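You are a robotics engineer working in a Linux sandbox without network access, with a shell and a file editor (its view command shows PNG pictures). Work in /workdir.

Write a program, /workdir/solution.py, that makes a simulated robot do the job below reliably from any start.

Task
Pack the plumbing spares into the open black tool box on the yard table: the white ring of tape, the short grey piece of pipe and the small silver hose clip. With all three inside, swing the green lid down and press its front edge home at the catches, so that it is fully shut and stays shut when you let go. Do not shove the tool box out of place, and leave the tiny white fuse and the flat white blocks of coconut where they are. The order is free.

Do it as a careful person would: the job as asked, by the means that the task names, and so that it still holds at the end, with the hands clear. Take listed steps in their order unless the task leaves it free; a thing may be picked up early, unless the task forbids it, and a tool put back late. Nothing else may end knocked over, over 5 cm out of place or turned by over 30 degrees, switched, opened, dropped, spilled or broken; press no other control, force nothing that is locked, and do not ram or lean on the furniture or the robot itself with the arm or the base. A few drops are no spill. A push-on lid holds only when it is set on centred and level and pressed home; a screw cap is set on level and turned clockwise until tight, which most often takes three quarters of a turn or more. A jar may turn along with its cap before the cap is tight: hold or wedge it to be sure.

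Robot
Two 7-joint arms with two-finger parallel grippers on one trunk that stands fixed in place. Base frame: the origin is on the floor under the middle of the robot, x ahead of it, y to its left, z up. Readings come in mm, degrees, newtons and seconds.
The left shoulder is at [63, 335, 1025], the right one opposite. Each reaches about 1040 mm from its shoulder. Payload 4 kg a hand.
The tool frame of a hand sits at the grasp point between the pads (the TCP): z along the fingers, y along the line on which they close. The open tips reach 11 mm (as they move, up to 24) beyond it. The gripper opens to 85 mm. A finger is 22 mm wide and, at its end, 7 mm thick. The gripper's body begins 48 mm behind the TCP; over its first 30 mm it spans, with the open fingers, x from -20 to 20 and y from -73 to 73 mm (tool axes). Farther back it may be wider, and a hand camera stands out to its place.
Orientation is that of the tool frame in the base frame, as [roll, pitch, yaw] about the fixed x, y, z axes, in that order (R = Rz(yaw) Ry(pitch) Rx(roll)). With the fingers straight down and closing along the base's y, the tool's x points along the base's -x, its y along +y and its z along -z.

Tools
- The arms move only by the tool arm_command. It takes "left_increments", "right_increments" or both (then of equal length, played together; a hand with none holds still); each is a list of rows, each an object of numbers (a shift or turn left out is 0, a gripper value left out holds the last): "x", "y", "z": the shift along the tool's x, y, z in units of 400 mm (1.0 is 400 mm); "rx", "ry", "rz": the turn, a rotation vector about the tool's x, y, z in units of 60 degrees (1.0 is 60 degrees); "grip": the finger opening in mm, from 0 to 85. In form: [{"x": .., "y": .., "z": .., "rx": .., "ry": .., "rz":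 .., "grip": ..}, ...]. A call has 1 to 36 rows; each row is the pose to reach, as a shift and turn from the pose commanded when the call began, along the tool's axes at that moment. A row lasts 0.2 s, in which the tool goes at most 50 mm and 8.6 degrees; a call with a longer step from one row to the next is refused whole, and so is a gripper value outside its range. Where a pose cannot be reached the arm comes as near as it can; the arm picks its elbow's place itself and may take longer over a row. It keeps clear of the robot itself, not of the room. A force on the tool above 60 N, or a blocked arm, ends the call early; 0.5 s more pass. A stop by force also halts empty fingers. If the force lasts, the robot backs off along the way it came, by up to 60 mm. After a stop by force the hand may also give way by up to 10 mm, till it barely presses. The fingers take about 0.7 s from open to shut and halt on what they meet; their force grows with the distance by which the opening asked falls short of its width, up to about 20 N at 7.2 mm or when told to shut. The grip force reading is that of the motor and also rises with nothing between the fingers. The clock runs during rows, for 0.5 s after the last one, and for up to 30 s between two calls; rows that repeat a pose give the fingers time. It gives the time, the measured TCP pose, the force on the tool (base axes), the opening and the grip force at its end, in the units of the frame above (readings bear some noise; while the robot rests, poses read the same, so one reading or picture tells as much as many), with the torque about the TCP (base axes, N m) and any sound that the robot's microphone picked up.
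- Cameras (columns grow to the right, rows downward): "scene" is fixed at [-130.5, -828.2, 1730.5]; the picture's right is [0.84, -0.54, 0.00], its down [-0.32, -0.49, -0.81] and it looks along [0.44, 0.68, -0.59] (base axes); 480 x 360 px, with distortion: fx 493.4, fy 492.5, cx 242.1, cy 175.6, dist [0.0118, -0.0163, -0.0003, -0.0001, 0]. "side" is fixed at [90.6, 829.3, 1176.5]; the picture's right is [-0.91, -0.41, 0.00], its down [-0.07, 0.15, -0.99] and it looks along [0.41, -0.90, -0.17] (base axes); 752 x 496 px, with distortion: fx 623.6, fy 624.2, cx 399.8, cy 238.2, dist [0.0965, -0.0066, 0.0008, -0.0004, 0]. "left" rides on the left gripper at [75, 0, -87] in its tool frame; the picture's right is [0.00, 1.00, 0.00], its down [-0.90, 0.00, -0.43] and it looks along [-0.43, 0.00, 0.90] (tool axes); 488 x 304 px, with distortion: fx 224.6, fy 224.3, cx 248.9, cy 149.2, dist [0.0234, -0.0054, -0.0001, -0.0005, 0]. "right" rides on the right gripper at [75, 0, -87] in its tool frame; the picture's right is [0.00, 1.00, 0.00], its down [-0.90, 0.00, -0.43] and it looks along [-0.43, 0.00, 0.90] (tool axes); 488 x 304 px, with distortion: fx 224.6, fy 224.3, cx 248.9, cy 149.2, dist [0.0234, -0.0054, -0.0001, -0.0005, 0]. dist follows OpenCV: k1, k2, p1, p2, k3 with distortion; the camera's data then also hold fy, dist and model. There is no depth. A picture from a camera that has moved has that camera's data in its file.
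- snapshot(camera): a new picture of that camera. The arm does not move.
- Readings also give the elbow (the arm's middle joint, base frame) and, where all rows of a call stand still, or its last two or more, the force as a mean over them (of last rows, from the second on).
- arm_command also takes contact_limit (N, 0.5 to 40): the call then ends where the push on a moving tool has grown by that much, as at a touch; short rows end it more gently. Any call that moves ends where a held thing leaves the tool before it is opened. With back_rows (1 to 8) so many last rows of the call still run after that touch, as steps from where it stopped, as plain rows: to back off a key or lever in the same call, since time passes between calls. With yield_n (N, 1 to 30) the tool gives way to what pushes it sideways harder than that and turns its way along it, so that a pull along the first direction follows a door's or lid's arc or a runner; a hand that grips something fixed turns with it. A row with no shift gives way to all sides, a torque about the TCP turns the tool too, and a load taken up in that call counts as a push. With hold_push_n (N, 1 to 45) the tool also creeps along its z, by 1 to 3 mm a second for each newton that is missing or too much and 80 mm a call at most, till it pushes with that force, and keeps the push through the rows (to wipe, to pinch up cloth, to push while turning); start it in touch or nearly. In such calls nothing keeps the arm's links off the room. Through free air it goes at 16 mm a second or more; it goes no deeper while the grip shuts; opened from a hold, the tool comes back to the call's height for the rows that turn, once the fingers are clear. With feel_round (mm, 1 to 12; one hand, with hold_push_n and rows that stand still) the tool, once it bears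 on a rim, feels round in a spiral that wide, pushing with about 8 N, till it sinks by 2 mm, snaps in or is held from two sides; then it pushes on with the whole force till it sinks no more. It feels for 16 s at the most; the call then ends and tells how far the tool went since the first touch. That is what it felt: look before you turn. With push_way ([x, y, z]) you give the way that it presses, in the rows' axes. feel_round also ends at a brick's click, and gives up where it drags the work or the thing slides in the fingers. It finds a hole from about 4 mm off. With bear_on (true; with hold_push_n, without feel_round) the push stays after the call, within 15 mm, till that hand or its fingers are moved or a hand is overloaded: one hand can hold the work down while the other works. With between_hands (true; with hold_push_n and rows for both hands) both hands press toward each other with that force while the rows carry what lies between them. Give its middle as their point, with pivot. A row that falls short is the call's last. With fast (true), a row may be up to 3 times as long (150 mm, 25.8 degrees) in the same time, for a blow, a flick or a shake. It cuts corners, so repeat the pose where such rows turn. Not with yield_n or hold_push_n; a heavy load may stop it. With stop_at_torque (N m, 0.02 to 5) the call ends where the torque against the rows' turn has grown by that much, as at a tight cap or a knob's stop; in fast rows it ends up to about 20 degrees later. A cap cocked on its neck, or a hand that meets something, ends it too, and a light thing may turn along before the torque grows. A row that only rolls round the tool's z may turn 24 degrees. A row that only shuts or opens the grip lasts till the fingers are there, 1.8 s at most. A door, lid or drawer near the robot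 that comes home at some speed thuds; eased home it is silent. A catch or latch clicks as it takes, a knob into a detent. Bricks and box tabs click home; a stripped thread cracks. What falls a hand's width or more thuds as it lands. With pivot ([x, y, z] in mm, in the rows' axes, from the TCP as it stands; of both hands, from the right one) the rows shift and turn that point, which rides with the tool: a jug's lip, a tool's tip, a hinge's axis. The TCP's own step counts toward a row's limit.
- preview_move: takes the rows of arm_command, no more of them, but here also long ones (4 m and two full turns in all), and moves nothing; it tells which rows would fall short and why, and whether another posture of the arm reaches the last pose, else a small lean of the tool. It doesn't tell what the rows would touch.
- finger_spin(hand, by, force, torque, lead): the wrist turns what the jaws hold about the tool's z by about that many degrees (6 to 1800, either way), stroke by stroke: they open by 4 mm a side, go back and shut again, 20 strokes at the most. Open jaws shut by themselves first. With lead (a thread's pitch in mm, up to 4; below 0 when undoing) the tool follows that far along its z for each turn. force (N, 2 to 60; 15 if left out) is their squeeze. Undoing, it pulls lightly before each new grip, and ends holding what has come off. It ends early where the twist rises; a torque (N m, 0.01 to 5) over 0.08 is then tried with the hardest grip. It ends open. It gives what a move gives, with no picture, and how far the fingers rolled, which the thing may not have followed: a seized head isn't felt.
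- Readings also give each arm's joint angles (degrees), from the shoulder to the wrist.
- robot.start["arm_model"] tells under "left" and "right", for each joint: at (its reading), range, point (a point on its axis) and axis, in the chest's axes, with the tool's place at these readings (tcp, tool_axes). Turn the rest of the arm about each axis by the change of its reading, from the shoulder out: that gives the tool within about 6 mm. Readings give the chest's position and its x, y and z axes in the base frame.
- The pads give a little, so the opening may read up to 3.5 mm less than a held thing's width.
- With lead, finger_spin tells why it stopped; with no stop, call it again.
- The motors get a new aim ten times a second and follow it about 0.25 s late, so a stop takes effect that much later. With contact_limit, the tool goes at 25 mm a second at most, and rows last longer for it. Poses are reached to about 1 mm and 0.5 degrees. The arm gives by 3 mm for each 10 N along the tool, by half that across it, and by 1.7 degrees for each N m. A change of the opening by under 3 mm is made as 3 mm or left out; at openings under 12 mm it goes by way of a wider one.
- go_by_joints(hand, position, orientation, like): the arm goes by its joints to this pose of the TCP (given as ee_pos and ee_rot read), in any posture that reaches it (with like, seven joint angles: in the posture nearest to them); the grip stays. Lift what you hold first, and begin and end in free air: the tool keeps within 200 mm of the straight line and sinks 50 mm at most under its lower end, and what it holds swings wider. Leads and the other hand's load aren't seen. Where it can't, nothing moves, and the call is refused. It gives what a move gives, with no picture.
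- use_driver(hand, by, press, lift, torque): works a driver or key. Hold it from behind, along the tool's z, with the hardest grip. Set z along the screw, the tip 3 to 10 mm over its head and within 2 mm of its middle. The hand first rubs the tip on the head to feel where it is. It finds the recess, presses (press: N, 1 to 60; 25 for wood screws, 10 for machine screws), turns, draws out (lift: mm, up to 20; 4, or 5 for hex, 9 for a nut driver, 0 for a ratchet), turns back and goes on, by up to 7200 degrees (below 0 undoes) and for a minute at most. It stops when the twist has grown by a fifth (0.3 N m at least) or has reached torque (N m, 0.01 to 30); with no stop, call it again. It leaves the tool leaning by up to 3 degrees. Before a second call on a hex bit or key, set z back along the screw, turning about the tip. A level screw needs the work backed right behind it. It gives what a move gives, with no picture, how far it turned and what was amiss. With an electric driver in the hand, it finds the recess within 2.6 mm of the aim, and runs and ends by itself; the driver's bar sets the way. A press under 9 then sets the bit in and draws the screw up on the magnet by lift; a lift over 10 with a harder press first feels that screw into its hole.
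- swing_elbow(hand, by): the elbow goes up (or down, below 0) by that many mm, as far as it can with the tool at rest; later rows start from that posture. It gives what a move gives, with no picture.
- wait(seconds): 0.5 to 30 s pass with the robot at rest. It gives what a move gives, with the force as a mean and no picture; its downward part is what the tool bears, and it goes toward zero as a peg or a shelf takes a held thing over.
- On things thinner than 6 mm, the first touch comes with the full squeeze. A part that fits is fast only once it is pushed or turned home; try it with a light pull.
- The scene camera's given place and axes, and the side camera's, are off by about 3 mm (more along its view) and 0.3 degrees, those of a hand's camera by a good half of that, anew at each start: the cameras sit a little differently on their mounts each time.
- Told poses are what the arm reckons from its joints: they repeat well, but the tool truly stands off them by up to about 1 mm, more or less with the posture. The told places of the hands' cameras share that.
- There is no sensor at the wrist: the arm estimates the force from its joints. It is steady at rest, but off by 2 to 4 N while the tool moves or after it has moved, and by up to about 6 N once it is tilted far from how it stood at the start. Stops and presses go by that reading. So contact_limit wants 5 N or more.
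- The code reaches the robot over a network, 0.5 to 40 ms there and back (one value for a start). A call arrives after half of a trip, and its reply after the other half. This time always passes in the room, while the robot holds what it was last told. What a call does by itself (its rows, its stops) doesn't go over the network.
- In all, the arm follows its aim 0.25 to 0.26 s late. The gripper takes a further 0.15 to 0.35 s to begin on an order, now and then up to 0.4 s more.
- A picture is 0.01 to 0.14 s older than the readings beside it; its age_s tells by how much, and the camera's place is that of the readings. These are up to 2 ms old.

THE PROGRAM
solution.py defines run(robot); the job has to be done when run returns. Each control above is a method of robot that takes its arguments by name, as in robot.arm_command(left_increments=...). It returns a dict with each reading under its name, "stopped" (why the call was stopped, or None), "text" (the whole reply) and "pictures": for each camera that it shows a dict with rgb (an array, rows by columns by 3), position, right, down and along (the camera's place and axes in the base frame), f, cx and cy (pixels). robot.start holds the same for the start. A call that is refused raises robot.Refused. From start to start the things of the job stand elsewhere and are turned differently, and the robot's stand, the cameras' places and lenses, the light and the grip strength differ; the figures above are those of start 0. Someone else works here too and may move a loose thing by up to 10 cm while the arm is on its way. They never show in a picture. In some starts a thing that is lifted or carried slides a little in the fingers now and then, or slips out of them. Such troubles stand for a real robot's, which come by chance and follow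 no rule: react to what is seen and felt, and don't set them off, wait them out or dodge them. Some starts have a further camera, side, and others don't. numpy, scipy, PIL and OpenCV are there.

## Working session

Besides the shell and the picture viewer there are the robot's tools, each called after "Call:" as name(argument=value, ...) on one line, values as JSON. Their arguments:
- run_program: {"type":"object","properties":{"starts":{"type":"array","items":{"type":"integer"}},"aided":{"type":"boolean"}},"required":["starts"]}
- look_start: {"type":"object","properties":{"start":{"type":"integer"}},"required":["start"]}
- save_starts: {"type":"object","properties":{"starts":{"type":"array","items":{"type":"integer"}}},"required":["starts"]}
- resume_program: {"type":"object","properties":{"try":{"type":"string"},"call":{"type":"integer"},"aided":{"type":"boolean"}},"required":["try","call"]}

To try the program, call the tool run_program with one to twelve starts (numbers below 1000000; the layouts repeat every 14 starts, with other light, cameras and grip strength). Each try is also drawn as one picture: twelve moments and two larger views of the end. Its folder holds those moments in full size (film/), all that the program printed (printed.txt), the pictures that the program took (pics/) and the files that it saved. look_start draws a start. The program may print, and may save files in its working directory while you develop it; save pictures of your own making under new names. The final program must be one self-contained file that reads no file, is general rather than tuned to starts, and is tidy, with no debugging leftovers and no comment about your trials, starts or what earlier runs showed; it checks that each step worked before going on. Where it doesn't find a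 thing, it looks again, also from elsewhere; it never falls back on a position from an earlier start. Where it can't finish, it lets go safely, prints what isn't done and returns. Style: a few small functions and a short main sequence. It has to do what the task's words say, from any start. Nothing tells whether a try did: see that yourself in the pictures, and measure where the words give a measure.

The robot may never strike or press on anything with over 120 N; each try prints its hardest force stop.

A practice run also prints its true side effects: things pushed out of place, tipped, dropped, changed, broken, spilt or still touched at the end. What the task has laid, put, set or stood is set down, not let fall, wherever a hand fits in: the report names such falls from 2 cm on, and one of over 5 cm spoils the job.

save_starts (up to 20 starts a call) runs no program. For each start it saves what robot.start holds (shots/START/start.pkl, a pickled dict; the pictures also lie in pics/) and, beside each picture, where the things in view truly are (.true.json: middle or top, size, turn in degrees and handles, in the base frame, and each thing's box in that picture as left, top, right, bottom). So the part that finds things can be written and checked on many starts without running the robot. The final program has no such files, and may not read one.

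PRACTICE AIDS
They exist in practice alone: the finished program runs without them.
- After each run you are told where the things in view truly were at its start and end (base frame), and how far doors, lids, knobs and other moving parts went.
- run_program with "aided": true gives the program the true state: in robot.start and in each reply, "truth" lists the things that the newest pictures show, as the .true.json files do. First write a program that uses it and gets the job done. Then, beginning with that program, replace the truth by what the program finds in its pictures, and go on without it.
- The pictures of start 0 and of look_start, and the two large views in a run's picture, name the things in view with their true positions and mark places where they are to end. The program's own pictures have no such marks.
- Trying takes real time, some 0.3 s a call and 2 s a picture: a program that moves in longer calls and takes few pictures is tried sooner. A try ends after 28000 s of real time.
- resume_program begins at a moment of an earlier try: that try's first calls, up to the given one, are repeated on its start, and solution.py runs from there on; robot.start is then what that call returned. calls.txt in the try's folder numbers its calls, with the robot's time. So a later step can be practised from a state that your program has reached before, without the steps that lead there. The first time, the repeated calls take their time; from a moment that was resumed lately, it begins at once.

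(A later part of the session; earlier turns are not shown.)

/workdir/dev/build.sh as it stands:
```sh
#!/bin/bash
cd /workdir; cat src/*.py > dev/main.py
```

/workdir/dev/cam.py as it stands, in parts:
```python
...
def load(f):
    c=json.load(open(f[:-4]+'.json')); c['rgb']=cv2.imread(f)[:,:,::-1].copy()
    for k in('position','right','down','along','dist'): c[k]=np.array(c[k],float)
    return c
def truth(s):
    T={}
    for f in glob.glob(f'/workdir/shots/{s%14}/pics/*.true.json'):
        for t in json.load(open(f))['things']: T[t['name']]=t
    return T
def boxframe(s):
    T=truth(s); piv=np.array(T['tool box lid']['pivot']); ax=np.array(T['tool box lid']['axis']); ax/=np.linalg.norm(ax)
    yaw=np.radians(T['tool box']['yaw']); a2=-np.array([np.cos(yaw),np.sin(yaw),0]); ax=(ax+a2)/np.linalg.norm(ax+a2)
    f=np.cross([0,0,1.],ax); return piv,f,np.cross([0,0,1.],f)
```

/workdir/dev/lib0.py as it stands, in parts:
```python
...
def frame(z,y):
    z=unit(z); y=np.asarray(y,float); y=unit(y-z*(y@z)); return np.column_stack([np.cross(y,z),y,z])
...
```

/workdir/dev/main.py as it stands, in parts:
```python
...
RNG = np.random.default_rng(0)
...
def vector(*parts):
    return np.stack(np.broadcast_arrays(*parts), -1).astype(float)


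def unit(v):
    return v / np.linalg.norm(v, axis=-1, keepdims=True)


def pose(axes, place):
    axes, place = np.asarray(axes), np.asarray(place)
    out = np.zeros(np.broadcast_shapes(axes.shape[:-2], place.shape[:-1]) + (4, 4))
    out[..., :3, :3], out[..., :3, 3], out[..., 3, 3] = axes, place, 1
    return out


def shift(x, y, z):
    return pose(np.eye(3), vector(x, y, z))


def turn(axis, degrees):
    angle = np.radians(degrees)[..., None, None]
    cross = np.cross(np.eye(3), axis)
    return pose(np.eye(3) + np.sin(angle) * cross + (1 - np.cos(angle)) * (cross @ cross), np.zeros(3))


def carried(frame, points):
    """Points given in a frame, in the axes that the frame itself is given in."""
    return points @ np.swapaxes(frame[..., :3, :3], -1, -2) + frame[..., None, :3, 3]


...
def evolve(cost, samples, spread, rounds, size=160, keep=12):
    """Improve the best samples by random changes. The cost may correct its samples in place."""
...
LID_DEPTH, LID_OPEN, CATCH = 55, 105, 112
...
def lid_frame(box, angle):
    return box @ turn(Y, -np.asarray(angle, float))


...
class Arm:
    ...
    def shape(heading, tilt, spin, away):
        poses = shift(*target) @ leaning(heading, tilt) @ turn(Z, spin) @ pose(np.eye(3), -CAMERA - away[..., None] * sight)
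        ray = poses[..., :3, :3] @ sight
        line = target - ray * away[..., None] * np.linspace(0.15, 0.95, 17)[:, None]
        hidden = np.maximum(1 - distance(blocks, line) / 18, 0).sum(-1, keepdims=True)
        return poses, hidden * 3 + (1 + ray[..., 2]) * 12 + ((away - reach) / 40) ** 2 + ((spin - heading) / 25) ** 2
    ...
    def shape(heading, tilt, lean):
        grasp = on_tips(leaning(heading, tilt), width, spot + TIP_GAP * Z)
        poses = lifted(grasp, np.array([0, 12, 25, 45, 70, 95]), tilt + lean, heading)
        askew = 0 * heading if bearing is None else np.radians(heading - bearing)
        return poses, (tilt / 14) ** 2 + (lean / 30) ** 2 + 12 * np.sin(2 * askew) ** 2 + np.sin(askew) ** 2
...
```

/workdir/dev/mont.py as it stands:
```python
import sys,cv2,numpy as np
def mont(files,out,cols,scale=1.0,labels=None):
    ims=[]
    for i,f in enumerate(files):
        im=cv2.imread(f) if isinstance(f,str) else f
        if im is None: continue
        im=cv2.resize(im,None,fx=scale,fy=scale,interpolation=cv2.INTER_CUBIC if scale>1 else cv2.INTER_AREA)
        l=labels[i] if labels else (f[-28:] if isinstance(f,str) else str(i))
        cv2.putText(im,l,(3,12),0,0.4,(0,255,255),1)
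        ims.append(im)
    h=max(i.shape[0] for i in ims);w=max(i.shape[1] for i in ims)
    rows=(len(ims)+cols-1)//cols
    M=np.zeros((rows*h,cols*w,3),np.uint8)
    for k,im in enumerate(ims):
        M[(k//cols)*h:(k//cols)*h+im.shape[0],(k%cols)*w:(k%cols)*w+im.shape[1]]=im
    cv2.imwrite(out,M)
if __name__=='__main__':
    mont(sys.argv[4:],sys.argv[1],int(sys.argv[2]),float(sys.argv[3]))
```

Call:
run_program(starts=[9,10,11,13,14,15,18,26,22,16], aided=true)

```text
start 9: the program ran to its end; ended at 198 s after 118 calls; force stops 0; side effects: none; picture: runs/008_start9/film.png
truly, at the start (base frame, mm): tape roll middle [338.0, -59.0, 726.0], turned -151.0 degrees; tool box middle [757.0, 178.0, 781.0], turned 80.0 degrees; pipe socket middle [333.0, 21.0, 735.0], turned 111.0 degrees; hose clip middle [335.0, 99.0, 724.0], turned -21.0 degrees; tool box lid middle [586.0, 209.0, 937.0], turned to 105.0 degrees (shut 0.0, open 105.0)
truly, at the end (base frame, mm): tape roll middle [736.0, 81.0, 730.0], turned 143.0 degrees; tool box middle [758.0, 177.0, 781.0], turned 80.0 degrees; pipe socket middle [805.0, 94.0, 739.0], turned -160.0 degrees; hose clip middle [746.0, 138.0, 728.0], turned -113.0 degrees; tool box lid middle [759.0, 177.0, 887.0], turned to -0.0 degrees (shut 0.0, open 105.0); coconut bowl middle [588.0, 500.0, 768.0], turned 180.0 degrees; coconut piece middle [511.0, 250.0, 728.0], turned -173.0 degrees; coconut piece middle [511.0, 180.0, 728.0], turned -164.0 degrees
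truly, parts that move: tool box lid turns from 0 (shut) to 105 (open) degrees: 105 at the start, -0 to 105 on the way, -0 at the end
swing 0.5 [757.0, 178.0, 781.0]
  [100] 163s arm_c [781.9, -78.8, 894.9] F [-0.8, 3.6, -2.7] w 75.9  {'heard': 'click'}

start 10: the program ran to its end; ended at 176 s after 118 calls; force stops 0; side effects: none; picture: runs/008_start10/film.png
truly, at the start (base frame, mm): tape roll middle [559.0, 46.0, 726.0], turned -23.0 degrees; tool box middle [720.0, 202.0, 781.0], turned -90.0 degrees; pipe socket middle [499.0, 13.0, 735.0], turned 84.0 degrees; hose clip middle [495.0, -39.0, 724.0], turned -17.0 degrees; tool box lid middle [895.0, 202.0, 937.0], turned to 105.0 degrees (shut 0.0, open 105.0); coconut piece middle [450.0, 252.0, 728.0], turned 167.0 degrees
truly, at the end (base frame, mm): tape roll middle [719.0, 101.0, 730.0], turned -40.0 degrees; tool box middle [719.0, 202.0, 781.0], turned -90.0 degrees; pipe socket middle [780.0, 132.0, 739.0], turned 61.0 degrees; hose clip middle [716.0, 161.0, 728.0], turned -127.0 degrees; tool box lid middle [718.0, 202.0, 887.0], turned to -0.0 degrees (shut 0.0, open 105.0); grating roller middle [655.0, 500.0, 905.0], turned to 0.0 degrees (shut 0.0, open 360.0); coconut piece middle [530.0, 322.0, 728.0], turned -173.0 degrees; coconut piece middle [530.0, 252.0, 728.0], turned -164.0 degrees; coconut bowl middle [638.0, 500.0, 768.0], turned 180.0 degrees; coconut piece middle [450.0, 322.0, 728.0], turned -167.0 degrees; coconut piece middle [450.0, 252.0, 728.0], turned 167.0 degrees; cartridge fuse middle [420.0, 422.0, 725.0], turned 180.0 degrees; grater switch middle [581.0, 645.0, 806.0], turned to -0.0 degrees (shut 0.0, open 50.0)
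truly, parts that move: tool box lid turns from 0 (shut) to 105 (open) degrees: 105 at the start, -0 to 105 on the way, -0 at the end; grating roller turns from 0 (shut) to 360 (open) degrees: 0 at the start, 0 to 0 on the way, 0 at the end; grater switch turns from 0 (shut) to 50 (open) degrees: -0 at the start, -0 to -0 on the way, -0 at the end
swing 1.0 [720.0, 202.0, 781.0]
  [100] 146s arm_c [649.9, -46.5, 894.4] F [1.4, 1.6, -0.3] w 75.8  {'heard': 'click'}

start 11: the program ran to its end; ended at 184 s after 129 calls; force stops 0; side effects: none; picture: runs/008_start11/film.png
truly, at the start (base frame, mm): tape roll middle [438.0, -82.0, 726.0], turned 175.0 degrees; tool box middle [637.0, 64.0, 781.0], turned -103.0 degrees; pipe socket middle [374.0, -36.0, 735.0], turned 102.0 degrees; hose clip middle [383.0, 16.0, 724.0], turned -137.0 degrees; tool box lid middle [807.0, 25.0, 937.0], turned to 105.0 degrees (shut 0.0, open 105.0); grating roller middle [605.0, 450.0, 905.0], turned to 0.0 degrees (shut 0.0, open 360.0); coconut piece middle [419.0, 200.0, 728.0], turned -173.0 degrees; coconut piece middle [339.0, 200.0, 728.0], turned -167.0 degrees
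truly, at the end (base frame, mm): tape roll middle [661.0, 13.0, 730.0], turned 164.0 degrees; tool box middle [636.0, 63.0, 781.0], turned -103.0 degrees; pipe socket middle [619.0, 58.0, 739.0], turned 3.0 degrees; hose clip middle [641.0, -47.0, 728.0], turned -168.0 degrees; tool box lid middle [635.0, 64.0, 887.0], turned to -0.0 degrees (shut 0.0, open 105.0); grating roller middle [605.0, 450.0, 905.0], turned to 0.0 degrees (shut 0.0, open 360.0); coconut piece middle [419.0, 200.0, 728.0], turned -173.0 degrees; coconut piece middle [419.0, 130.0, 728.0], turned -164.0 degrees; coconut bowl middle [588.0, 450.0, 768.0], turned 180.0 degrees; coconut piece middle [339.0, 200.0, 728.0], turned -167.0 degrees; coconut piece middle [339.0, 130.0, 728.0], turned 167.0 degrees; cartridge fuse middle [309.0, 300.0, 725.0], turned 180.0 degrees
truly, parts that move: tool box lid turns from 0 (shut) to 105 (open) degrees: 105 at the start, -0 to 105 on the way, -0 at the end; grating roller turns from 0 (shut) to 360 (open) degrees: 0 at the start, 0 to 0 on the way, 0 at the end; grater switch turns from 0 (shut) to 50 (open) degrees: -0 at the start, -0 to -0 on the way, -0 at the end
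MOVED late {'name': 'pipe socket', 'centre': [336.0, -94.0, 735.0], 'size': [28.0, 28.0, 30.0], 'yaw': 106.0, 'tilt': 0, 'foot_top_z': [720.0, 750.0]}
swing 0.8 [637.0, 64.0, 781.0]
  [111] 155s arm_c [512.5, -163.2, 892.7] F [2.3, 0.2, -2.6] w 76.2  {'heard': 'click'}

start 13: the program ran to its end; ended at 186 s after 121 calls; force stops 0; side effects: none; picture: runs/008_start13/film.png
truly, at the start (base frame, mm): tape roll middle [409.0, -66.0, 726.0], turned 26.0 degrees; tool box middle [670.0, 193.0, 781.0], turned -90.0 degrees; pipe socket middle [505.0, 137.0, 735.0], turned 21.0 degrees; hose clip middle [454.0, 143.0, 724.0], turned -116.0 degrees; tool box lid middle [844.0, 193.0, 937.0], turned to 105.0 degrees (shut 0.0, open 105.0)
truly, at the end (base frame, mm): tape roll middle [666.0, 79.0, 730.0], turned -40.0 degrees; tool box middle [668.0, 192.0, 781.0], turned -90.0 degrees; pipe socket middle [725.0, 103.0, 739.0], turned 74.0 degrees; hose clip middle [660.0, 143.0, 728.0], turned -131.0 degrees; tool box lid middle [667.0, 192.0, 887.0], turned to -0.0 degrees (shut 0.0, open 105.0); coconut piece middle [480.0, 313.0, 728.0], turned -173.0 degrees; coconut piece middle [480.0, 243.0, 728.0], turned -164.0 degrees; coconut bowl middle [588.0, 500.0, 768.0], turned -180.0 degrees; coconut piece middle [400.0, 313.0, 728.0], turned -167.0 degrees; coconut piece middle [400.0, 243.0, 728.0], turned 167.0 degrees; cartridge fuse middle [370.0, 413.0, 725.0], turned -180.0 degrees; grater switch middle [531.0, 645.0, 806.0], turned to -0.0 degrees (shut 0.0, open 50.0)
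truly, parts that move: tool box lid turns from 0 (shut) to 105 (open) degrees: 105 at the start, -0 to 105 on the way, -0 at the end; grater switch turns from 0 (shut) to 50 (open) degrees: -0 at the start, -0 to -0 on the way, -0 at the end
swing 1.3 [670.0, 193.0, 781.0]
  [103] 155s arm_c [599.2, -58.7, 891.7] F [0.4, -0.2, 1.1] w 76.0  {'heard': 'click'}

start 14: the program ran to its end; ended at 203 s after 129 calls; force stops 0; side effects: none; picture: runs/008_start14/film.png
truly, at the start (base frame, mm): tape roll middle [324.0, -81.0, 726.0], turned -134.0 degrees; tool box middle [670.0, 20.0, 781.0], turned 91.0 degrees; pipe socket middle [456.0, 35.0, 735.0], turned -138.0 degrees; hose clip middle [459.0, -18.0, 724.0], turned -2.0 degrees; tool box lid middle [496.0, 17.0, 937.0], turned to 105.0 degrees (shut 0.0, open 105.0)
truly, at the end (base frame, mm): tape roll middle [705.0, -39.0, 730.0], turned -169.0 degrees; tool box middle [670.0, 19.0, 781.0], turned 91.0 degrees; pipe socket middle [666.0, 19.0, 739.0], turned -54.0 degrees; hose clip middle [691.0, -120.0, 728.0], turned -47.0 degrees; tool box lid middle [671.0, 19.0, 887.0], turned to -0.0 degrees (shut 0.0, open 105.0); coconut piece middle [480.0, 170.0, 728.0], turned -173.0 degrees; coconut piece middle [480.0, 100.0, 728.0], turned -164.0 degrees; coconut bowl middle [588.0, 450.0, 768.0], turned 180.0 degrees; coconut piece middle [400.0, 170.0, 728.0], turned -167.0 degrees; coconut piece middle [400.0, 100.0, 728.0], turned 167.0 degrees
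truly, parts that move: tool box lid turns from 0 (shut) to 105 (open) degrees: 105 at the start, -0 to 105 on the way, -0 at the end
MOVED late {'name': 'tape roll', 'centre': [397.0, -75.0, 726.0], 'size': [48.0, 48.0, 12.0], 'yaw': -128.0, 'tilt': 0, 'foot_top_z': [720.0, 732.0]}
swing 0.7 [670.0, 20.0, 781.0]
  [111] 174s arm_c [746.6, -232.9, 893.3] F [0.1, 1.1, -0.9] w 76.7  {'heard': 'click'}

start 15: the program ran to its end; ended at 175 s after 118 calls; force stops 0; side effects: none; picture: runs/008_start15/film.png
truly, at the start (base frame, mm): tape roll middle [461.0, -158.0, 726.0], turned -93.0 degrees; tool box middle [688.0, 30.0, 781.0], turned -90.0 degrees; pipe socket middle [553.0, -78.0, 735.0], turned -21.0 degrees; hose clip middle [389.0, -46.0, 724.0], turned 21.0 degrees; tool box lid middle [862.0, 30.0, 937.0], turned to 105.0 degrees (shut 0.0, open 105.0); coconut piece middle [418.0, 80.0, 728.0], turned 167.0 degrees; coconut piece middle [418.0, 150.0, 728.0], turned -167.0 degrees
truly, at the end (base frame, mm): tape roll middle [714.0, -71.0, 730.0], turned -97.0 degrees; tool box middle [687.0, 30.0, 781.0], turned -90.0 degrees; pipe socket middle [698.0, 40.0, 739.0], turned -12.0 degrees; hose clip middle [680.0, -16.0, 728.0], turned -119.0 degrees; tool box lid middle [686.0, 30.0, 887.0], turned to -0.0 degrees (shut 0.0, open 105.0); coconut piece middle [498.0, 150.0, 728.0], turned -173.0 degrees; coconut piece middle [498.0, 80.0, 728.0], turned -164.0 degrees; coconut piece middle [418.0, 150.0, 728.0], turned -167.0 degrees; coconut piece middle [418.0, 80.0, 728.0], turned 167.0 degrees; coconut bowl middle [638.0, 400.0, 768.0], turned 180.0 degrees; cartridge fuse middle [388.0, 250.0, 725.0], turned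 180.0 degrees; grater switch middle [581.0, 545.0, 806.0], turned to -0.0 degrees (shut 0.0, open 50.0)
truly, parts that move: tool box lid turns from 0 (shut) to 105 (open) degrees: 105 at the start, -0 to 105 on the way, -0 at the end; grater switch turns from 0 (shut) to 50 (open) degrees: -0 at the start, -0 to -0 on the way, -0 at the end
swing 1.0 [688.0, 30.0, 781.0]
  [100] 148s arm_c [617.5, -218.5, 894.0] F [-1.5, -2.0, 1.8] w 75.8  {'heard': 'click'}

start 18: the program ran to its end; ended at 209 s after 120 calls; force stops 0; side effects: none; picture: runs/008_start18/film.png
truly, at the start (base frame, mm): tape roll middle [351.0, 28.0, 726.0], turned -178.0 degrees; tool box middle [679.0, 131.0, 781.0], turned 113.0 degrees; pipe socket middle [448.0, 96.0, 735.0], turned -19.0 degrees; hose clip middle [463.0, 5.0, 724.0], turned 18.0 degrees; tool box lid middle [519.0, 62.0, 937.0], turned to 105.0 degrees (shut 0.0, open 105.0)
truly, at the end (base frame, mm): tape roll middle [721.0, 40.0, 730.0], turned 125.0 degrees; tool box middle [680.0, 129.0, 781.0], turned 113.0 degrees; pipe socket middle [681.0, 71.0, 737.0], turned 176.0 degrees; hose clip middle [747.0, 98.0, 728.0], turned -100.0 degrees; tool box lid middle [681.0, 130.0, 887.0], turned to -0.0 degrees (shut 0.0, open 105.0); coconut bowl middle [588.0, 500.0, 768.0], turned 180.0 degrees; coconut piece middle [438.0, 250.0, 728.0], turned -173.0 degrees; coconut piece middle [438.0, 180.0, 728.0], turned -164.0 degrees; coconut piece middle [358.0, 250.0, 728.0], turned -167.0 degrees; coconut piece middle [358.0, 180.0, 728.0], turned 167.0 degrees
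truly, parts that move: tool box lid turns from 0 (shut) to 105 (open) degrees: 105 at the start, -0 to 105 on the way, -0 at the end; grater switch turns from 0 (shut) to 50 (open) degrees: -0 at the start, -0 to -0 on the way, -0 at the end
swing 3.6 [679.0, 131.0, 781.0]
   REFUSED go_by_joints it found no way there; nothing moved {'position': [606.0, -195.0, 999.0], 'orientation': [-62.0, 75.0, 38.0], 'like': [-37.0, 83.0, -59.0, 62.0, -32.0, 86.0, -52.0]}
  [101] 178s arm_c [822.1, -89.1, 891.3] F [-1.8, -2.5, -1.9] w 75.9  {'heard': 'click'}

start 26: the program ran to its end; ended at 201 s after 145 calls; force stops 0; side effects: none; picture: runs/008_start26/film.png
truly, at the start (base frame, mm): tape roll middle [357.0, 164.0, 726.0], turned 40.0 degrees; tool box middle [684.0, 143.0, 781.0], turned -90.0 degrees; pipe socket middle [476.0, -3.0, 735.0], turned -156.0 degrees; hose clip middle [468.0, 130.0, 724.0], turned -52.0 degrees; tool box lid middle [859.0, 142.0, 937.0], turned to 105.0 degrees (shut 0.0, open 105.0)
truly, at the end (base frame, mm): tape roll middle [678.0, 32.0, 730.0], turned -30.0 degrees; tool box middle [683.0, 143.0, 781.0], turned -90.0 degrees; pipe socket middle [738.0, 55.0, 739.0], turned -120.0 degrees; hose clip middle [685.0, 95.0, 728.0], turned -112.0 degrees; tool box lid middle [682.0, 143.0, 887.0], turned to -0.0 degrees (shut 0.0, open 105.0); grating roller middle [605.0, 500.0, 905.0], turned to 0.0 degrees (shut 0.0, open 360.0); coconut piece middle [480.0, 238.0, 728.0], turned -164.0 degrees; coconut piece middle [480.0, 308.0, 728.0], turned -173.0 degrees; coconut piece middle [400.0, 238.0, 728.0], turned 167.0 degrees; coconut piece middle [400.0, 308.0, 728.0], turned -167.0 degrees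; coconut bowl middle [588.0, 500.0, 768.0], turned 180.0 degrees; cartridge fuse middle [370.0, 408.0, 725.0], turned 180.0 degrees; grater switch middle [531.0, 645.0, 806.0], turned to -0.0 degrees (shut 0.0, open 50.0)
truly, parts that move: tool box lid turns from 0 (shut) to 105 (open) degrees: 105 at the start, -0 to 105 on the way, -0 at the end; grating roller turns from 0 (shut) to 360 (open) degrees: 0 at the start, 0 to 0 on the way, 0 at the end; grater switch turns from 0 (shut) to 50 (open) degrees: -0 at the start, -0 to -0 on the way, -0 at the end
  [51] 68s arm_c [474.2, 122.6, 841.1] F [-0.6, 0.4, -0.3] w 0.0  {'stopped': 'stopped in row 7 (right hand): the held thing left the tool; the commanded pose is now the measured one'}
TROUBLE empty
{'name': 'hose clip', 'centre': [465.0, 133.0, 724.0], 'size': [28.0, 21.0, 9.0], 'yaw': -52.0, 'tilt': 0, 'foot_top_z': [720.0, 729.0]}
MOVED late {'name': 'pipe socket', 'centre': [525.0, -42.0, 735.0], 'size': [28.0, 28.0, 30.0], 'yaw': -151.0, 'tilt': 0, 'foot_top_z': [720.0, 750.0]}
swing 1.1 [684.0, 143.0, 781.0]
  [127] 173s arm_c [615.3, -107.5, 893.6] F [-1.8, 0.7, -3.5] w 76.4  {'heard': 'click'}

start 22: the program ran to its end; ended at 232 s after 133 calls; force stops 0; side effects: none; picture: runs/008_start22/film.png
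truly, at the start (base frame, mm): tape roll middle [408.0, -61.0, 726.0], turned 47.0 degrees; tool box middle [794.0, 5.0, 781.0], turned 100.0 degrees; pipe socket middle [594.0, -130.0, 735.0], turned 152.0 degrees; hose clip middle [412.0, -164.0, 724.0], turned 92.0 degrees; tool box lid middle [622.0, -25.0, 937.0], turned to 105.0 degrees (shut 0.0, open 105.0)
truly, at the end (base frame, mm): tape roll middle [830.0, -37.0, 730.0], turned -22.0 degrees; tool box middle [795.0, 4.0, 781.0], turned 100.0 degrees; pipe socket middle [813.0, -139.0, 739.0], turned -162.0 degrees; hose clip middle [811.0, 9.0, 728.0], turned 82.0 degrees; tool box lid middle [796.0, 4.0, 887.0], turned to -0.0 degrees (shut 0.0, open 105.0); grating roller middle [655.0, 400.0, 905.0], turned to 0.0 degrees (shut 0.0, open 360.0); coconut piece middle [561.0, 150.0, 728.0], turned -173.0 degrees; coconut piece middle [561.0, 80.0, 728.0], turned -164.0 degrees; coconut bowl middle [638.0, 400.0, 768.0], turned 180.0 degrees; coconut piece middle [481.0, 150.0, 728.0], turned -167.0 degrees; coconut piece middle [481.0, 80.0, 728.0], turned 167.0 degrees
truly, parts that move: tool box lid turns from 0 (shut) to 105 (open) degrees: 105 at the start, -0 to 105 on the way, -0 at the end; grating roller turns from 0 (shut) to 360 (open) degrees: 0 at the start, 0 to 0 on the way, 0 at the end
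MOVED late {'name': 'hose clip', 'centre': [460.0, -159.0, 724.0], 'size': [28.0, 21.0, 9.0], 'yaw': 81.0, 'tilt': 0, 'foot_top_z': [720.0, 729.0]}
swing 3.0 [795.0, 5.0, 781.0]
   REFUSED go_by_joints it found no way there; nothing moved {'position': [657.0, -295.0, 977.0], 'orientation': [-45.0, 72.0, 43.0], 'like': [-35.0, 82.0, -30.0, 51.0, -60.0, 102.0, -43.0]}
  [114] 202s arm_c [905.2, -236.8, 891.1] F [-2.0, 0.3, 1.4] w 76.0  {'heard': 'click'}

start 16: the program ran to its end; ended at 258 s after 151 calls; force stops 0; side effects: none; picture: runs/008_start16/film.png
truly, at the start (base frame, mm): tape roll middle [352.0, -26.0, 726.0], turned -103.0 degrees; tool box middle [658.0, 102.0, 781.0], turned 92.0 degrees; pipe socket middle [487.0, -21.0, 735.0], turned -169.0 degrees; hose clip middle [477.0, 83.0, 724.0], turned 69.0 degrees; tool box lid middle [484.0, 96.0, 937.0], turned to 105.0 degrees (shut 0.0, open 105.0); grating roller middle [555.0, 500.0, 905.0], turned to 0.0 degrees (shut 0.0, open 360.0); coconut piece middle [430.0, 209.0, 728.0], turned -164.0 degrees; coconut piece middle [350.0, 209.0, 728.0], turned 167.0 degrees; coconut piece middle [430.0, 279.0, 728.0], turned -173.0 degrees; coconut piece middle [350.0, 279.0, 728.0], turned -167.0 degrees
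truly, at the end (base frame, mm): tape roll middle [649.0, -25.0, 730.0], turned -163.0 degrees; tool box middle [658.0, 101.0, 781.0], turned 92.0 degrees; pipe socket middle [682.0, 103.0, 739.0], turned -91.0 degrees; hose clip middle [720.0, -11.0, 728.0], turned -17.0 degrees; tool box lid middle [660.0, 101.0, 887.0], turned to -0.0 degrees (shut 0.0, open 105.0); grating roller middle [555.0, 500.0, 905.0], turned to 0.0 degrees (shut 0.0, open 360.0); coconut piece middle [430.0, 209.0, 728.0], turned -164.0 degrees; coconut piece middle [430.0, 279.0, 728.0], turned -173.0 degrees; coconut bowl middle [538.0, 500.0, 768.0], turned 180.0 degrees
truly, parts that move: tool box lid turns from 0 (shut) to 105 (open) degrees: 105 at the start, -0 to 105 on the way, -0 at the end; grating roller turns from 0 (shut) to 360 (open) degrees: 0 at the start, 0 to 0 on the way, 0 at the end
  [58] 90s go_by [589.5, 108.7, 1026.0] F [-0.3, -1.5, 1.7] w 0.0  {'stopped': 'stopped (right hand): the held thing left the tool; the commanded pose is now the measured one', 'heard': 'thud', 'stopped (right hand)': 'the held thing left the tool; the commanded pose
TROUBLE the arm was stopped on its way: stopped (right hand): the held thing left the tool; the commanded pose is now the measured one
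{'name': 'hose clip', 'centre': [727.0, -22.0, 743.0], 'size': [28.0, 21.0, 9.0], 'yaw': -156.0, 'tilt': 132, 'foot_top_z': [728.0, 759.0]}
MOVED {'name': 'hose clip', 'centre': [674.0, -50.0, 728.0], 'size': [28.0, 21.0, 9.0], 'yaw': -34.0, 'tilt': 0, 'foot_top_z': [724.0, 733.0]}
   REFUSED go_by_joints it found no way there; nothing moved {'position': [552.0, 192.0, 1133.0], 'orientation': [166.0, 61.0, -121.0], 'like': [12.0, 32.0, -32.0, 82.0, 132.0, -29.0, 69.0]}
swing 0.9 [658.0, 102.0, 781.0]
  [132] 228s arm_c [737.7, -150.7, 891.6] F [-1.3, 0.1, -0.1] w 76.0  {'heard': 'click'}
```

```bash
cd /workdir; cat > dev/data.py <<'E'
import sys,pickle,glob,os; sys.path.insert(0,'/workdir/dev')
import numpy as np
from scipy.spatial.transform import Rotation
import cam
def true_box(s):
    piv,f,l=cam.boxframe(s); B=np.eye(4); B[:3,:3]=np.column_stack([f,l,[0,0,1.]]); B[:3,3]=piv; return B
def runs(pat='00[678]_*'):
    return sorted(f for f in glob.glob('/workdir/runs/'+pat) if os.path.exists(f+'/log.pkl'))
def shots(f):
    """yields dicts: i, cam, pic, tool, width, force, truth(list), known(dict)"""
    L=pickle.load(open(f+'/log.pkl','rb')); last=None; known={}; s=int(f.split('start')[1])
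    for i,(n,k,r) in enumerate(L):
        if 'right_ee_pos' in r: last=r
        for t in r.get('truth') or []: known[t['name']]=t
        for c,p in (r.get('pictures') or {}).items():
            T=np.eye(4); T[:3,:3]=Rotation.from_euler('xyz',last['right_ee_rot'],degrees=True).as_matrix(); T[:3,3]=last['right_ee_pos']
            yield dict(i=i,s=s,cam=c,pic=p,tool=T,width=last['right_gripper_width'],force=last['right_grip_force'],truth=r.get('truth') or [],known=dict(known),run=os.path.basename(f))
E
python - <<'E'
import sys; sys.path.insert(0,'dev')
from data import *; from mont import mont
import cv2
ims=[];lab=[]
for s in (1,4,7,9,10,13,17,19):
    d=pickle.load(open(f'shots/{s}/start.pkl','rb'))
    for c in('scene','left','right','side'):
        p=d['pictures'].get(c); im=np.zeros((250,400,3),np.uint8) if p is None else cv2.resize(p['rgb'][:,:,::-1],(400,250),interpolation=cv2.INTER_AREA); ims.append(im); lab.append(f'{s} {c}')
mont(ims,'view/a.png',4,0.9,lab)
E
```

```text
(no output)
```

View /workdir/view/a.png

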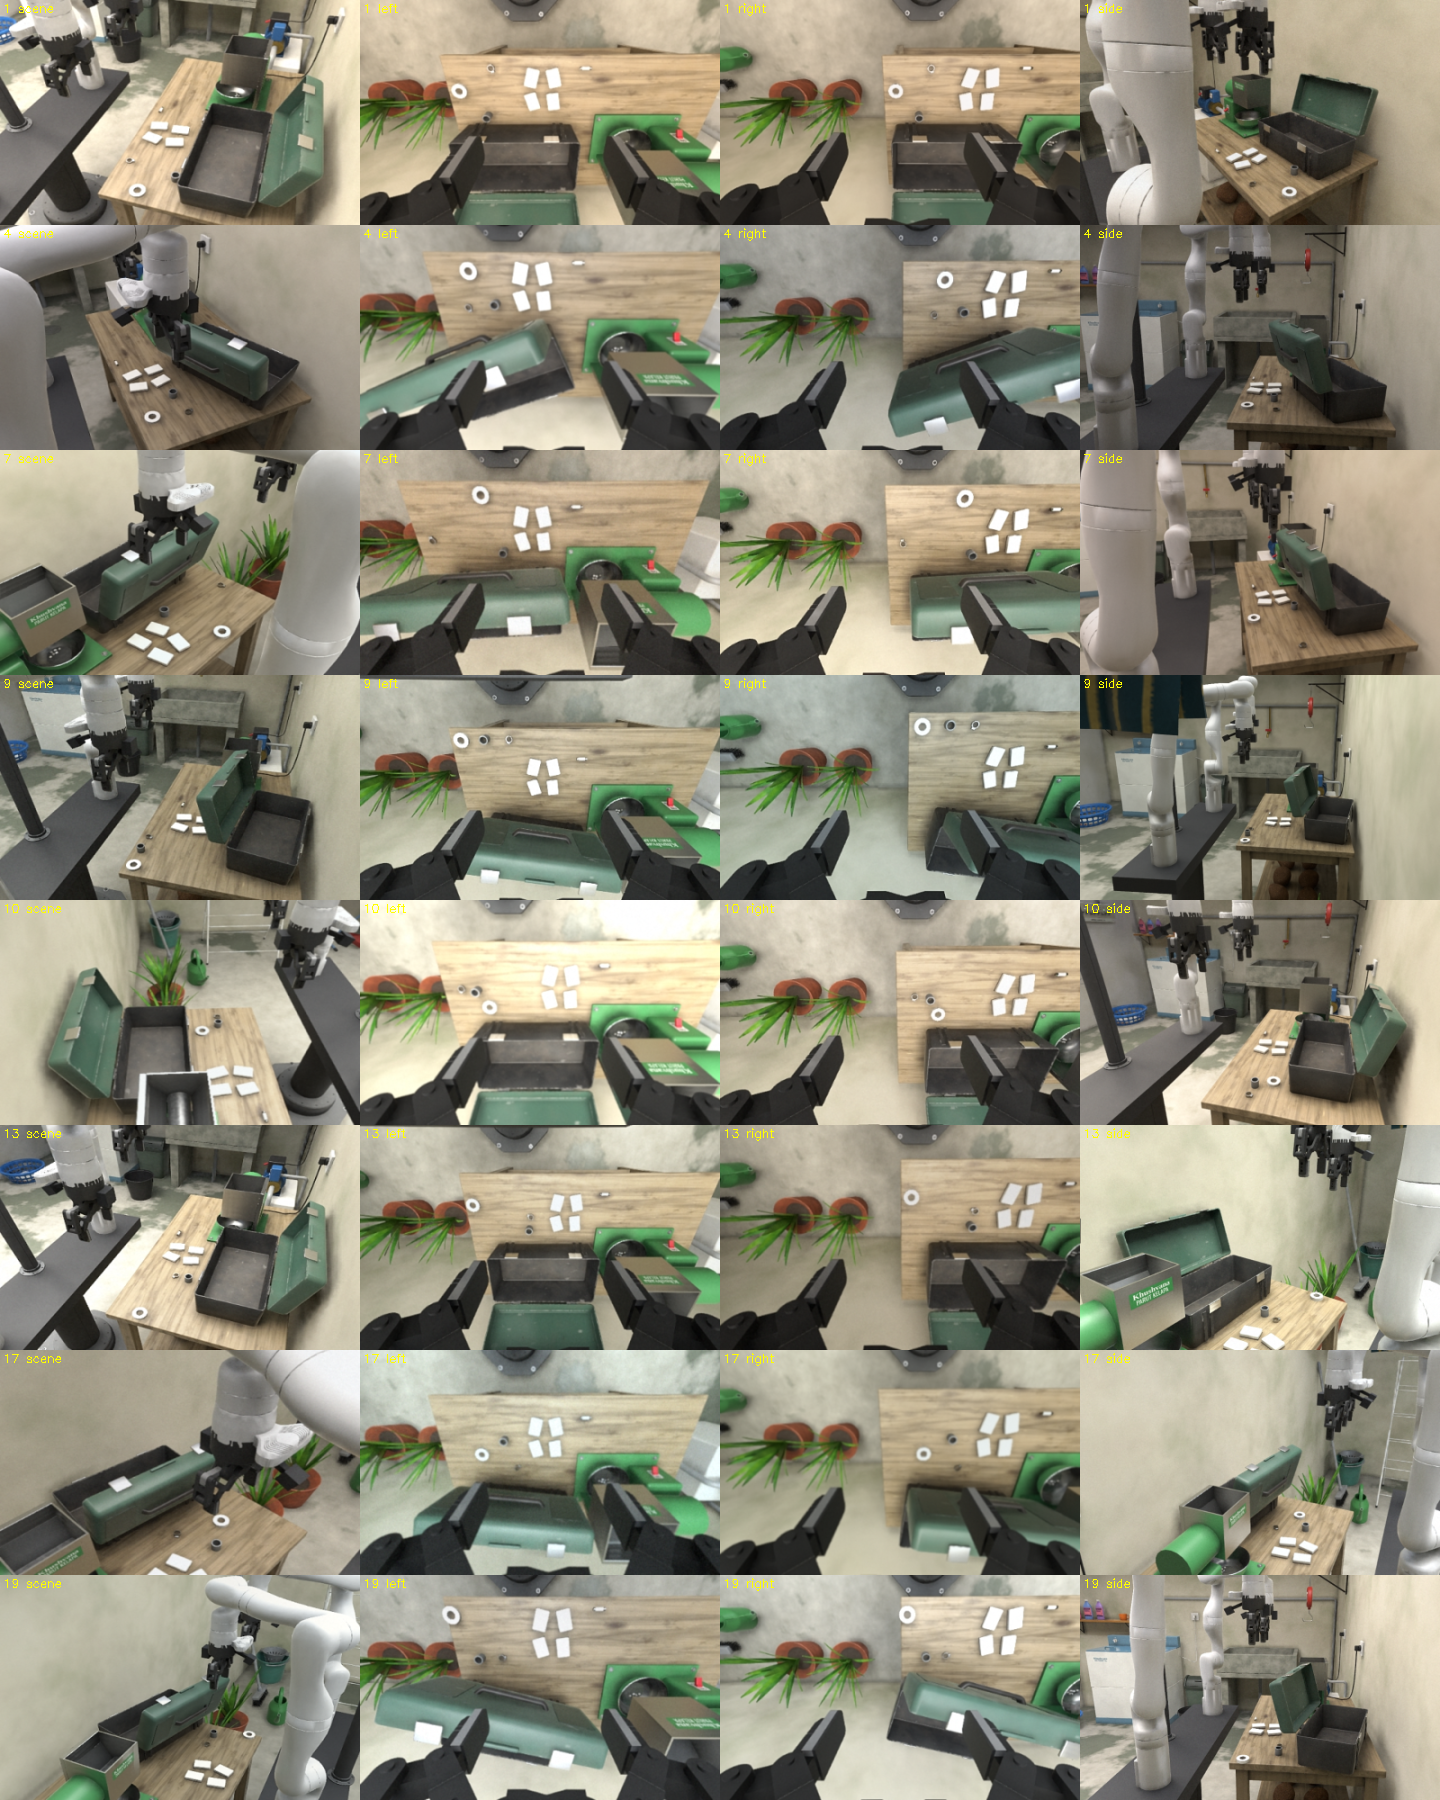

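```bash
cd /workdir; cat > src/4_vision.py <<'E'
# ---------------------------------------------------------------- finding the box

def corners(low, high, taper=0):
    bits = np.array([(i & 1, i >> 1 & 1, i >> 2) for i in range(8)])
    return np.where(bits, high, low) + taper * (1 - bits[:, 2:]) * (1 - 2 * bits) * (1, 1, 0)


# Each edge of a six-sided solid: its two corners, and a further corner of each of its two faces.
EDGES = np.array([(i, i ^ a, i ^ b, i ^ c) for a, b, c in ((1, 2, 4), (2, 1, 4), (4, 1, 2))
                  for i in range(8) if not i & a])
BOX_SOLID = corners((6, -200, -124), (206, 200, 0), taper=6), np.repeat([0, 0, 10], 4)
LID_SOLID = corners((4, -202, 0), (208, 202, 55)), np.array([0, 0, 10, 10] * 2 + [10] * 4)


def project(picture, points):
    """The column and row of each point; -1000 for points out of the lens's field."""
    local = (points - picture["position"]) @ np.transpose([picture["right"], picture["down"], picture["along"]])
    flat = local[..., :2] / np.maximum(local[..., 2:], 1)
    spread = (flat ** 2).sum(-1, keepdims=True)
    k1, k2 = picture["dist"][:2]
    pixels = flat * (1 + k1 * spread + k2 * spread ** 2) * (picture["f"], picture["fy"]) + (picture["cx"], picture["cy"])
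    return np.where((local[..., 2:] > 1) & (spread < 2), pixels, -1000)


def sample(image, pixels):
    """The image's values at the pixels; NaN outside it."""
    places = np.float32(pixels).reshape(-1, pixels.shape[-2], 2)
    values = [cv2.remap(image, part, None, cv2.INTER_LINEAR, borderValue=[np.nan] * 4)
              for part in np.array_split(places, len(places) // 30000 + 1)]
    return np.concatenate(values).reshape(pixels.shape[:-1] + image.shape[2:])


def shades(picture, blur):
    """How dark and how green each pixel is, on scales that exposure and colour cast only offset."""
    red, green, blue = cv2.split(cv2.GaussianBlur(np.float32(picture["rgb"]), (0, 0), blur) + 25)
    return cv2.merge([-np.log(red + green + blue), np.log(green / red)])


def outline_steps(picture, image, frames, solid, span):
    """The image's step from `span` pixels outside to as far inside, along a solid's outline in each frame."""
    points, rounding = solid
    first, second = points[EDGES[:, 0]], points[EDGES[:, 1]]
    eye = carried(np.linalg.inv(frames), np.array([picture["position"]]))
    normal = unit(np.cross(first - eye, second - eye))
    side = np.sign(((points[EDGES[:, 2:]] - first[:, None]) * normal[:, :, None]).sum(-1)).mean(-1, keepdims=True)
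    along = first[:, None] + (second - first)[:, None] * np.linspace(0.06, 0.94, 14)[:, None]
    inset = rounding[:, None] * (np.abs(normal).sum(-1, keepdims=True) - 1)
    reach = np.linalg.norm(along - eye[:, None], axis=-1, keepdims=True) * span / picture["f"]
    inner, outer = (sample(image, project(picture, carried(frames[:, None], along + (side * normal)[:, :, None]
                                                           * (inset[:, :, None] + offset)))) for offset in (reach, -reach))
    return np.nan_to_num(inner - outer), np.linalg.norm(second - first, axis=-1) / 400


def box_match(views, boxes, span, lid_angle=LID_OPEN):
    """How well the outlines of a dark box and its green lid show in the views, for each pose."""
    total = 0
    for picture, image in views:
        steps, lengths = outline_steps(picture, image, boxes, BOX_SOLID, span)
        total += np.tanh(np.maximum(steps[..., 0], 0) / 0.6).mean(-1) @ lengths
        steps, lengths = outline_steps(picture, image, lid_frame(boxes, lid_angle), LID_SOLID, span)
        total += np.tanh(np.maximum(steps, 0) / (0.8, 0.2)).mean(-2) @ (0.5, 1) @ lengths
    return total / len(views)


def box_frames(values):
    """Frames of the box from rows of its middle's x and y, the hinge's height and its heading."""
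    x, y, z, heading = np.transpose(values)
    return shift(x, y, z) @ turn(Z, heading) @ shift(-106, 0, 0)


def fit_box(pictures, samples, spans):
    """The best pose of the box near the samples, refined from coarse to fine, and how well it matches."""
    for span in spans:
        views = [(picture, shades(picture, span / 2)) for picture in pictures]
        best, cost = evolve(lambda s: -box_match(views, box_frames(s), span), samples,
                            np.array([2.5, 2.5, 1.5, 0.7]) * span, 10, size=60, keep=6)
        samples = best[None]
    return best, -cost


E
dev/build.sh; cat > dev/t_box.py <<'E'
import sys,time; sys.path.insert(0,'/workdir/dev')
from main import *
from data import *
np.set_printoptions(precision=1,suppress=True,linewidth=200)
def vals(B): return np.r_[carried(B,vector([106],0,0))[0],np.degrees(np.arctan2(B[1,0],B[0,0]))]
def err(v,t): e=v-t; e[3]=(e[3]+180)%360-180; return e
if __name__=='__main__':
  E=[]
  for s in range(20):
    d=pickle.load(open(f'/workdir/shots/{s}/start.pkl','rb')); t=vals(true_box(s)); P=list(d['pictures'].values()); t0=time.time()
    v,m=fit_box(P,t[None]+RNG.normal(size=(1,4))*(10,10,5,2),(6,3,1.5)); E.append(err(v,t)); print(s,t,E[-1],'%.2f %.1fs'%(m,time.time()-t0))
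  print(np.mean(E,0),np.std(E,0))
E
python dev/t_box.py
```

```text
0 [670.   20.  844.    1.1] [ 0.3 -2.6  0.9  0.1] 2.21 0.8s
1 [ 688.   30.  844. -180.] [ 0.3  3.3 -4.9 -0.3] 2.83 0.7s
2 [657.9 101.4 844.    1.9] [-2.9  5.6  2.   0.1] 2.12 0.8s
3 [746.2  70.2 844.   -7. ] [-2.8  3.9  2.8  1. ] 2.20 0.8s
4 [679.6 130.4 844.   23. ] [-0.4  3.3 -2.1  0.1] 2.07 0.8s
5 [646.8  16.6 844.  -16.1] [ 0.9  3.7 -0.3  0.2] 2.12 0.8s
6 [645.2 131.9 844.  176.8] [-1.8 -5.7 -0.5  0.3] 2.34 0.8s
7 [688.8 129.9 844.    3.7] [ 2.   1.5  0.4 -0.5] 1.84 0.8s
8 [794.4   5.2 844.    9.9] [ 0.7 -3.6  2.4  0.1] 2.00 0.8s
9 [757.3 178.2 844.  -10.2] [ 3.1  0.9 -2.4 -0.6] 2.41 0.9s
10 [ 720.  202.  844. -180.] [ 1.7  0.1 -2.4 -0.2] 2.78 0.9s
11 [636.6  63.5 844.  167.2] [-2.8  3.2 -3.6  0.1] 2.65 0.8s
12 [ 684.  142.  844. -180.] [ 2.7 -0.5  0.1 -0.8] 2.21 0.9s
13 [ 670.  193.  844. -180.] [ 3.2  1.1 -0.3  0. ] 2.84 0.9s
14 [670.   20.  844.    1.1] [ 2.5  4.9 -3.8 -0.5] 2.16 0.9s
15 [ 688.   30.  844. -180.] [-8.   1.6  0.1 -0.3] 2.77 0.8s
16 [657.9 101.4 844.    1.9] [ 5.  -3.1 -1.8  0.4] 2.07 0.8s
17 [746.2  70.2 844.   -7. ] [ 1.7  0.4 -4.1  0.8] 1.84 0.8s
18 [679.6 130.4 844.   23. ] [-9.6  8.3  6.1  0.2] 2.11 0.8s
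19 [646.8  16.6 844.  -16.1] [-0.3  0.4 -3.5 -0.1] 2.14 0.8s
[-0.2  1.3 -0.7 -0. ] [3.5 3.3 2.7 0.4]
```

```bash
cd /workdir; cat > dev/cal_box.py <<'E'
import sys,time; sys.path.insert(0,'/workdir/dev')
from main import *
import main
from data import *
np.set_printoptions(precision=2,suppress=True,linewidth=200)
V=[]
for f in runs('00[78]_*'):
    S=[x for x in shots(f) if x['cam'] in('right','left')]; B=true_box(S[0]['s'])
    S=[x for x in S if x['known'].get('tool box lid',{}).get('now',105)>104]
    for x in S[:4]+S[4::3]: V.append((x['pic'],shades(x['pic'],0.7),B[None]))
print(len(V))
def sc(solid,lid):
    tot=0
    for p,im,B in V:
        st,l=outline_steps(p,im,lid_frame(B,105) if lid else B,solid,1.3)
        tot+=(np.tanh(np.maximum(st,0)/(0.8,0.2)).mean(-2)@(0.5,1)@l if lid else np.tanh(np.maximum(st[...,0],0)/0.6).mean(-1)@l)[0]
    return tot/len(V)
def lid(q): return corners((q[0],-q[2],q[3]),(q[1],q[2],q[4]),0),np.array([0,0,q[5],q[5]]*2+[q[6]]*4)
def box(q): 
    c=corners((q[0],-q[2],q[3]),(q[1],q[2],q[4]),q[5]); return c,np.array([q[7],q[7],0,0]*2+[q[6]]*4)
for mk,q,isl,names in((lid,[4,208,202,0,55,10,10.],1,'u0 u1 v w0 w1 rtop rvert'),(box,[6,206,200,-124,0,6,10,0.],0,'u0 u1 v w0 w1 taper rvert rbot')):
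    q=np.array(q)
    for it in range(2):
        for k in range(len(q)):
            ds=np.arange(-4,5)*(1.5 if it==0 else 0.7)*(2 if names.split()[k][0]=='r' else 1); r=[sc(mk(q+np.eye(len(q))[k]*d),isl) for d in ds]; q[k]+=ds[np.argmax(r)]
            if it: print(names.split()[k],q[k].round(1),np.array(r))
E
time python dev/cal_box.py
```

```text
185
u0 3.3 [0.33 0.34 0.34 0.35 0.35 0.34 0.33 0.32 0.31]
u1 207.2 [0.34 0.34 0.34 0.35 0.35 0.35 0.35 0.35 0.35]
v 196.7 [0.32 0.33 0.34 0.34 0.35 0.35 0.35 0.34 0.34]
w0 0.0 [0.3  0.32 0.33 0.34 0.35 0.35 0.34 0.33 0.31]
w1 52.8 [0.33 0.34 0.35 0.35 0.35 0.35 0.34 0.33 0.33]
rtop 10.0 [0.34 0.34 0.35 0.35 0.35 0.35 0.34 0.34 0.33]
rvert 8.4 [0.35 0.35 0.35 0.35 0.35 0.35 0.35 0.35 0.35]
u0 5.9 [0.51 0.52 0.53 0.54 0.55 0.55 0.56 0.55 0.54]
u1 208.2 [0.49 0.51 0.53 0.55 0.56 0.56 0.55 0.55 0.54]
v 198.5 [0.53 0.54 0.55 0.55 0.56 0.56 0.55 0.54 0.53]
w0 -126.2 [0.55 0.55 0.56 0.56 0.56 0.55 0.55 0.54 0.52]
w1 -4.5 [0.53 0.54 0.55 0.56 0.56 0.56 0.55 0.54 0.53]
taper 6.0 [0.51 0.53 0.54 0.55 0.56 0.56 0.54 0.53 0.51]
rvert 7.0 [0.54 0.55 0.55 0.56 0.56 0.56 0.55 0.55 0.54]
rbot 0.0 [0.54 0.54 0.55 0.56 0.56 0.56 0.55 0.54 0.53]
real	0m15.478s
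user	0m14.903s
sys	0m0.490s
```

```bash
cd /workdir; cat > dev/ov2.py <<'E'
import sys; sys.path.insert(0,'/workdir/dev')
from main import *
from data import *
from mont import mont
def draw(p,B,lid=105,k=2,bs=None,ls=None):
    im=cv2.resize(np.uint8(255*(p['rgb'][:,:,::-1]/255.)**0.7),None,fx=k,fy=k,interpolation=cv2.INTER_CUBIC)
    for F,(pts,rd),col in((B,bs or BOX_SOLID,(0,0,255)),(lid_frame(B,lid),ls or LID_SOLID,(255,0,255))):
        a,b=pts[EDGES[:,0]],pts[EDGES[:,1]]; eye=carried(np.linalg.inv(F),np.array([p['position']])); n=unit(np.cross(a-eye,b-eye))
        side=np.sign(((pts[EDGES[:,2:]]-a[:,None])*n[:,None]).sum(-1)).mean(-1)
        for e in range(12):
            if side[e]==0: continue
            P=a[e]+(b[e]-a[e])*np.linspace(0.03,0.97,40)[:,None]+side[e]*n[e]*rd[e]*(np.abs(n[e]).sum()-1)
            for u,v in project(p,carried(F,P)): cv2.circle(im,(int((u+.5)*k),int((v+.5)*k)),1,col,-1)
    return im
if __name__=='__main__':
    ims=[];lab=[]
    for f in('008_start9','008_start10','008_start14'):
        S=[x for x in shots('/workdir/runs/'+f) if x['cam']=='right' and x['known'].get('tool box lid',{}).get('now',105)>104]; B=true_box(S[0]['s'])
        for x in(S[6],S[-1]): ims.append(draw(x['pic'],B)); lab.append(f+' %d'%x['i'])
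    mont(ims,'/workdir/view/a.png',2,1,lab)
E
python dev/ov2.py
```

```text
(no output)
```

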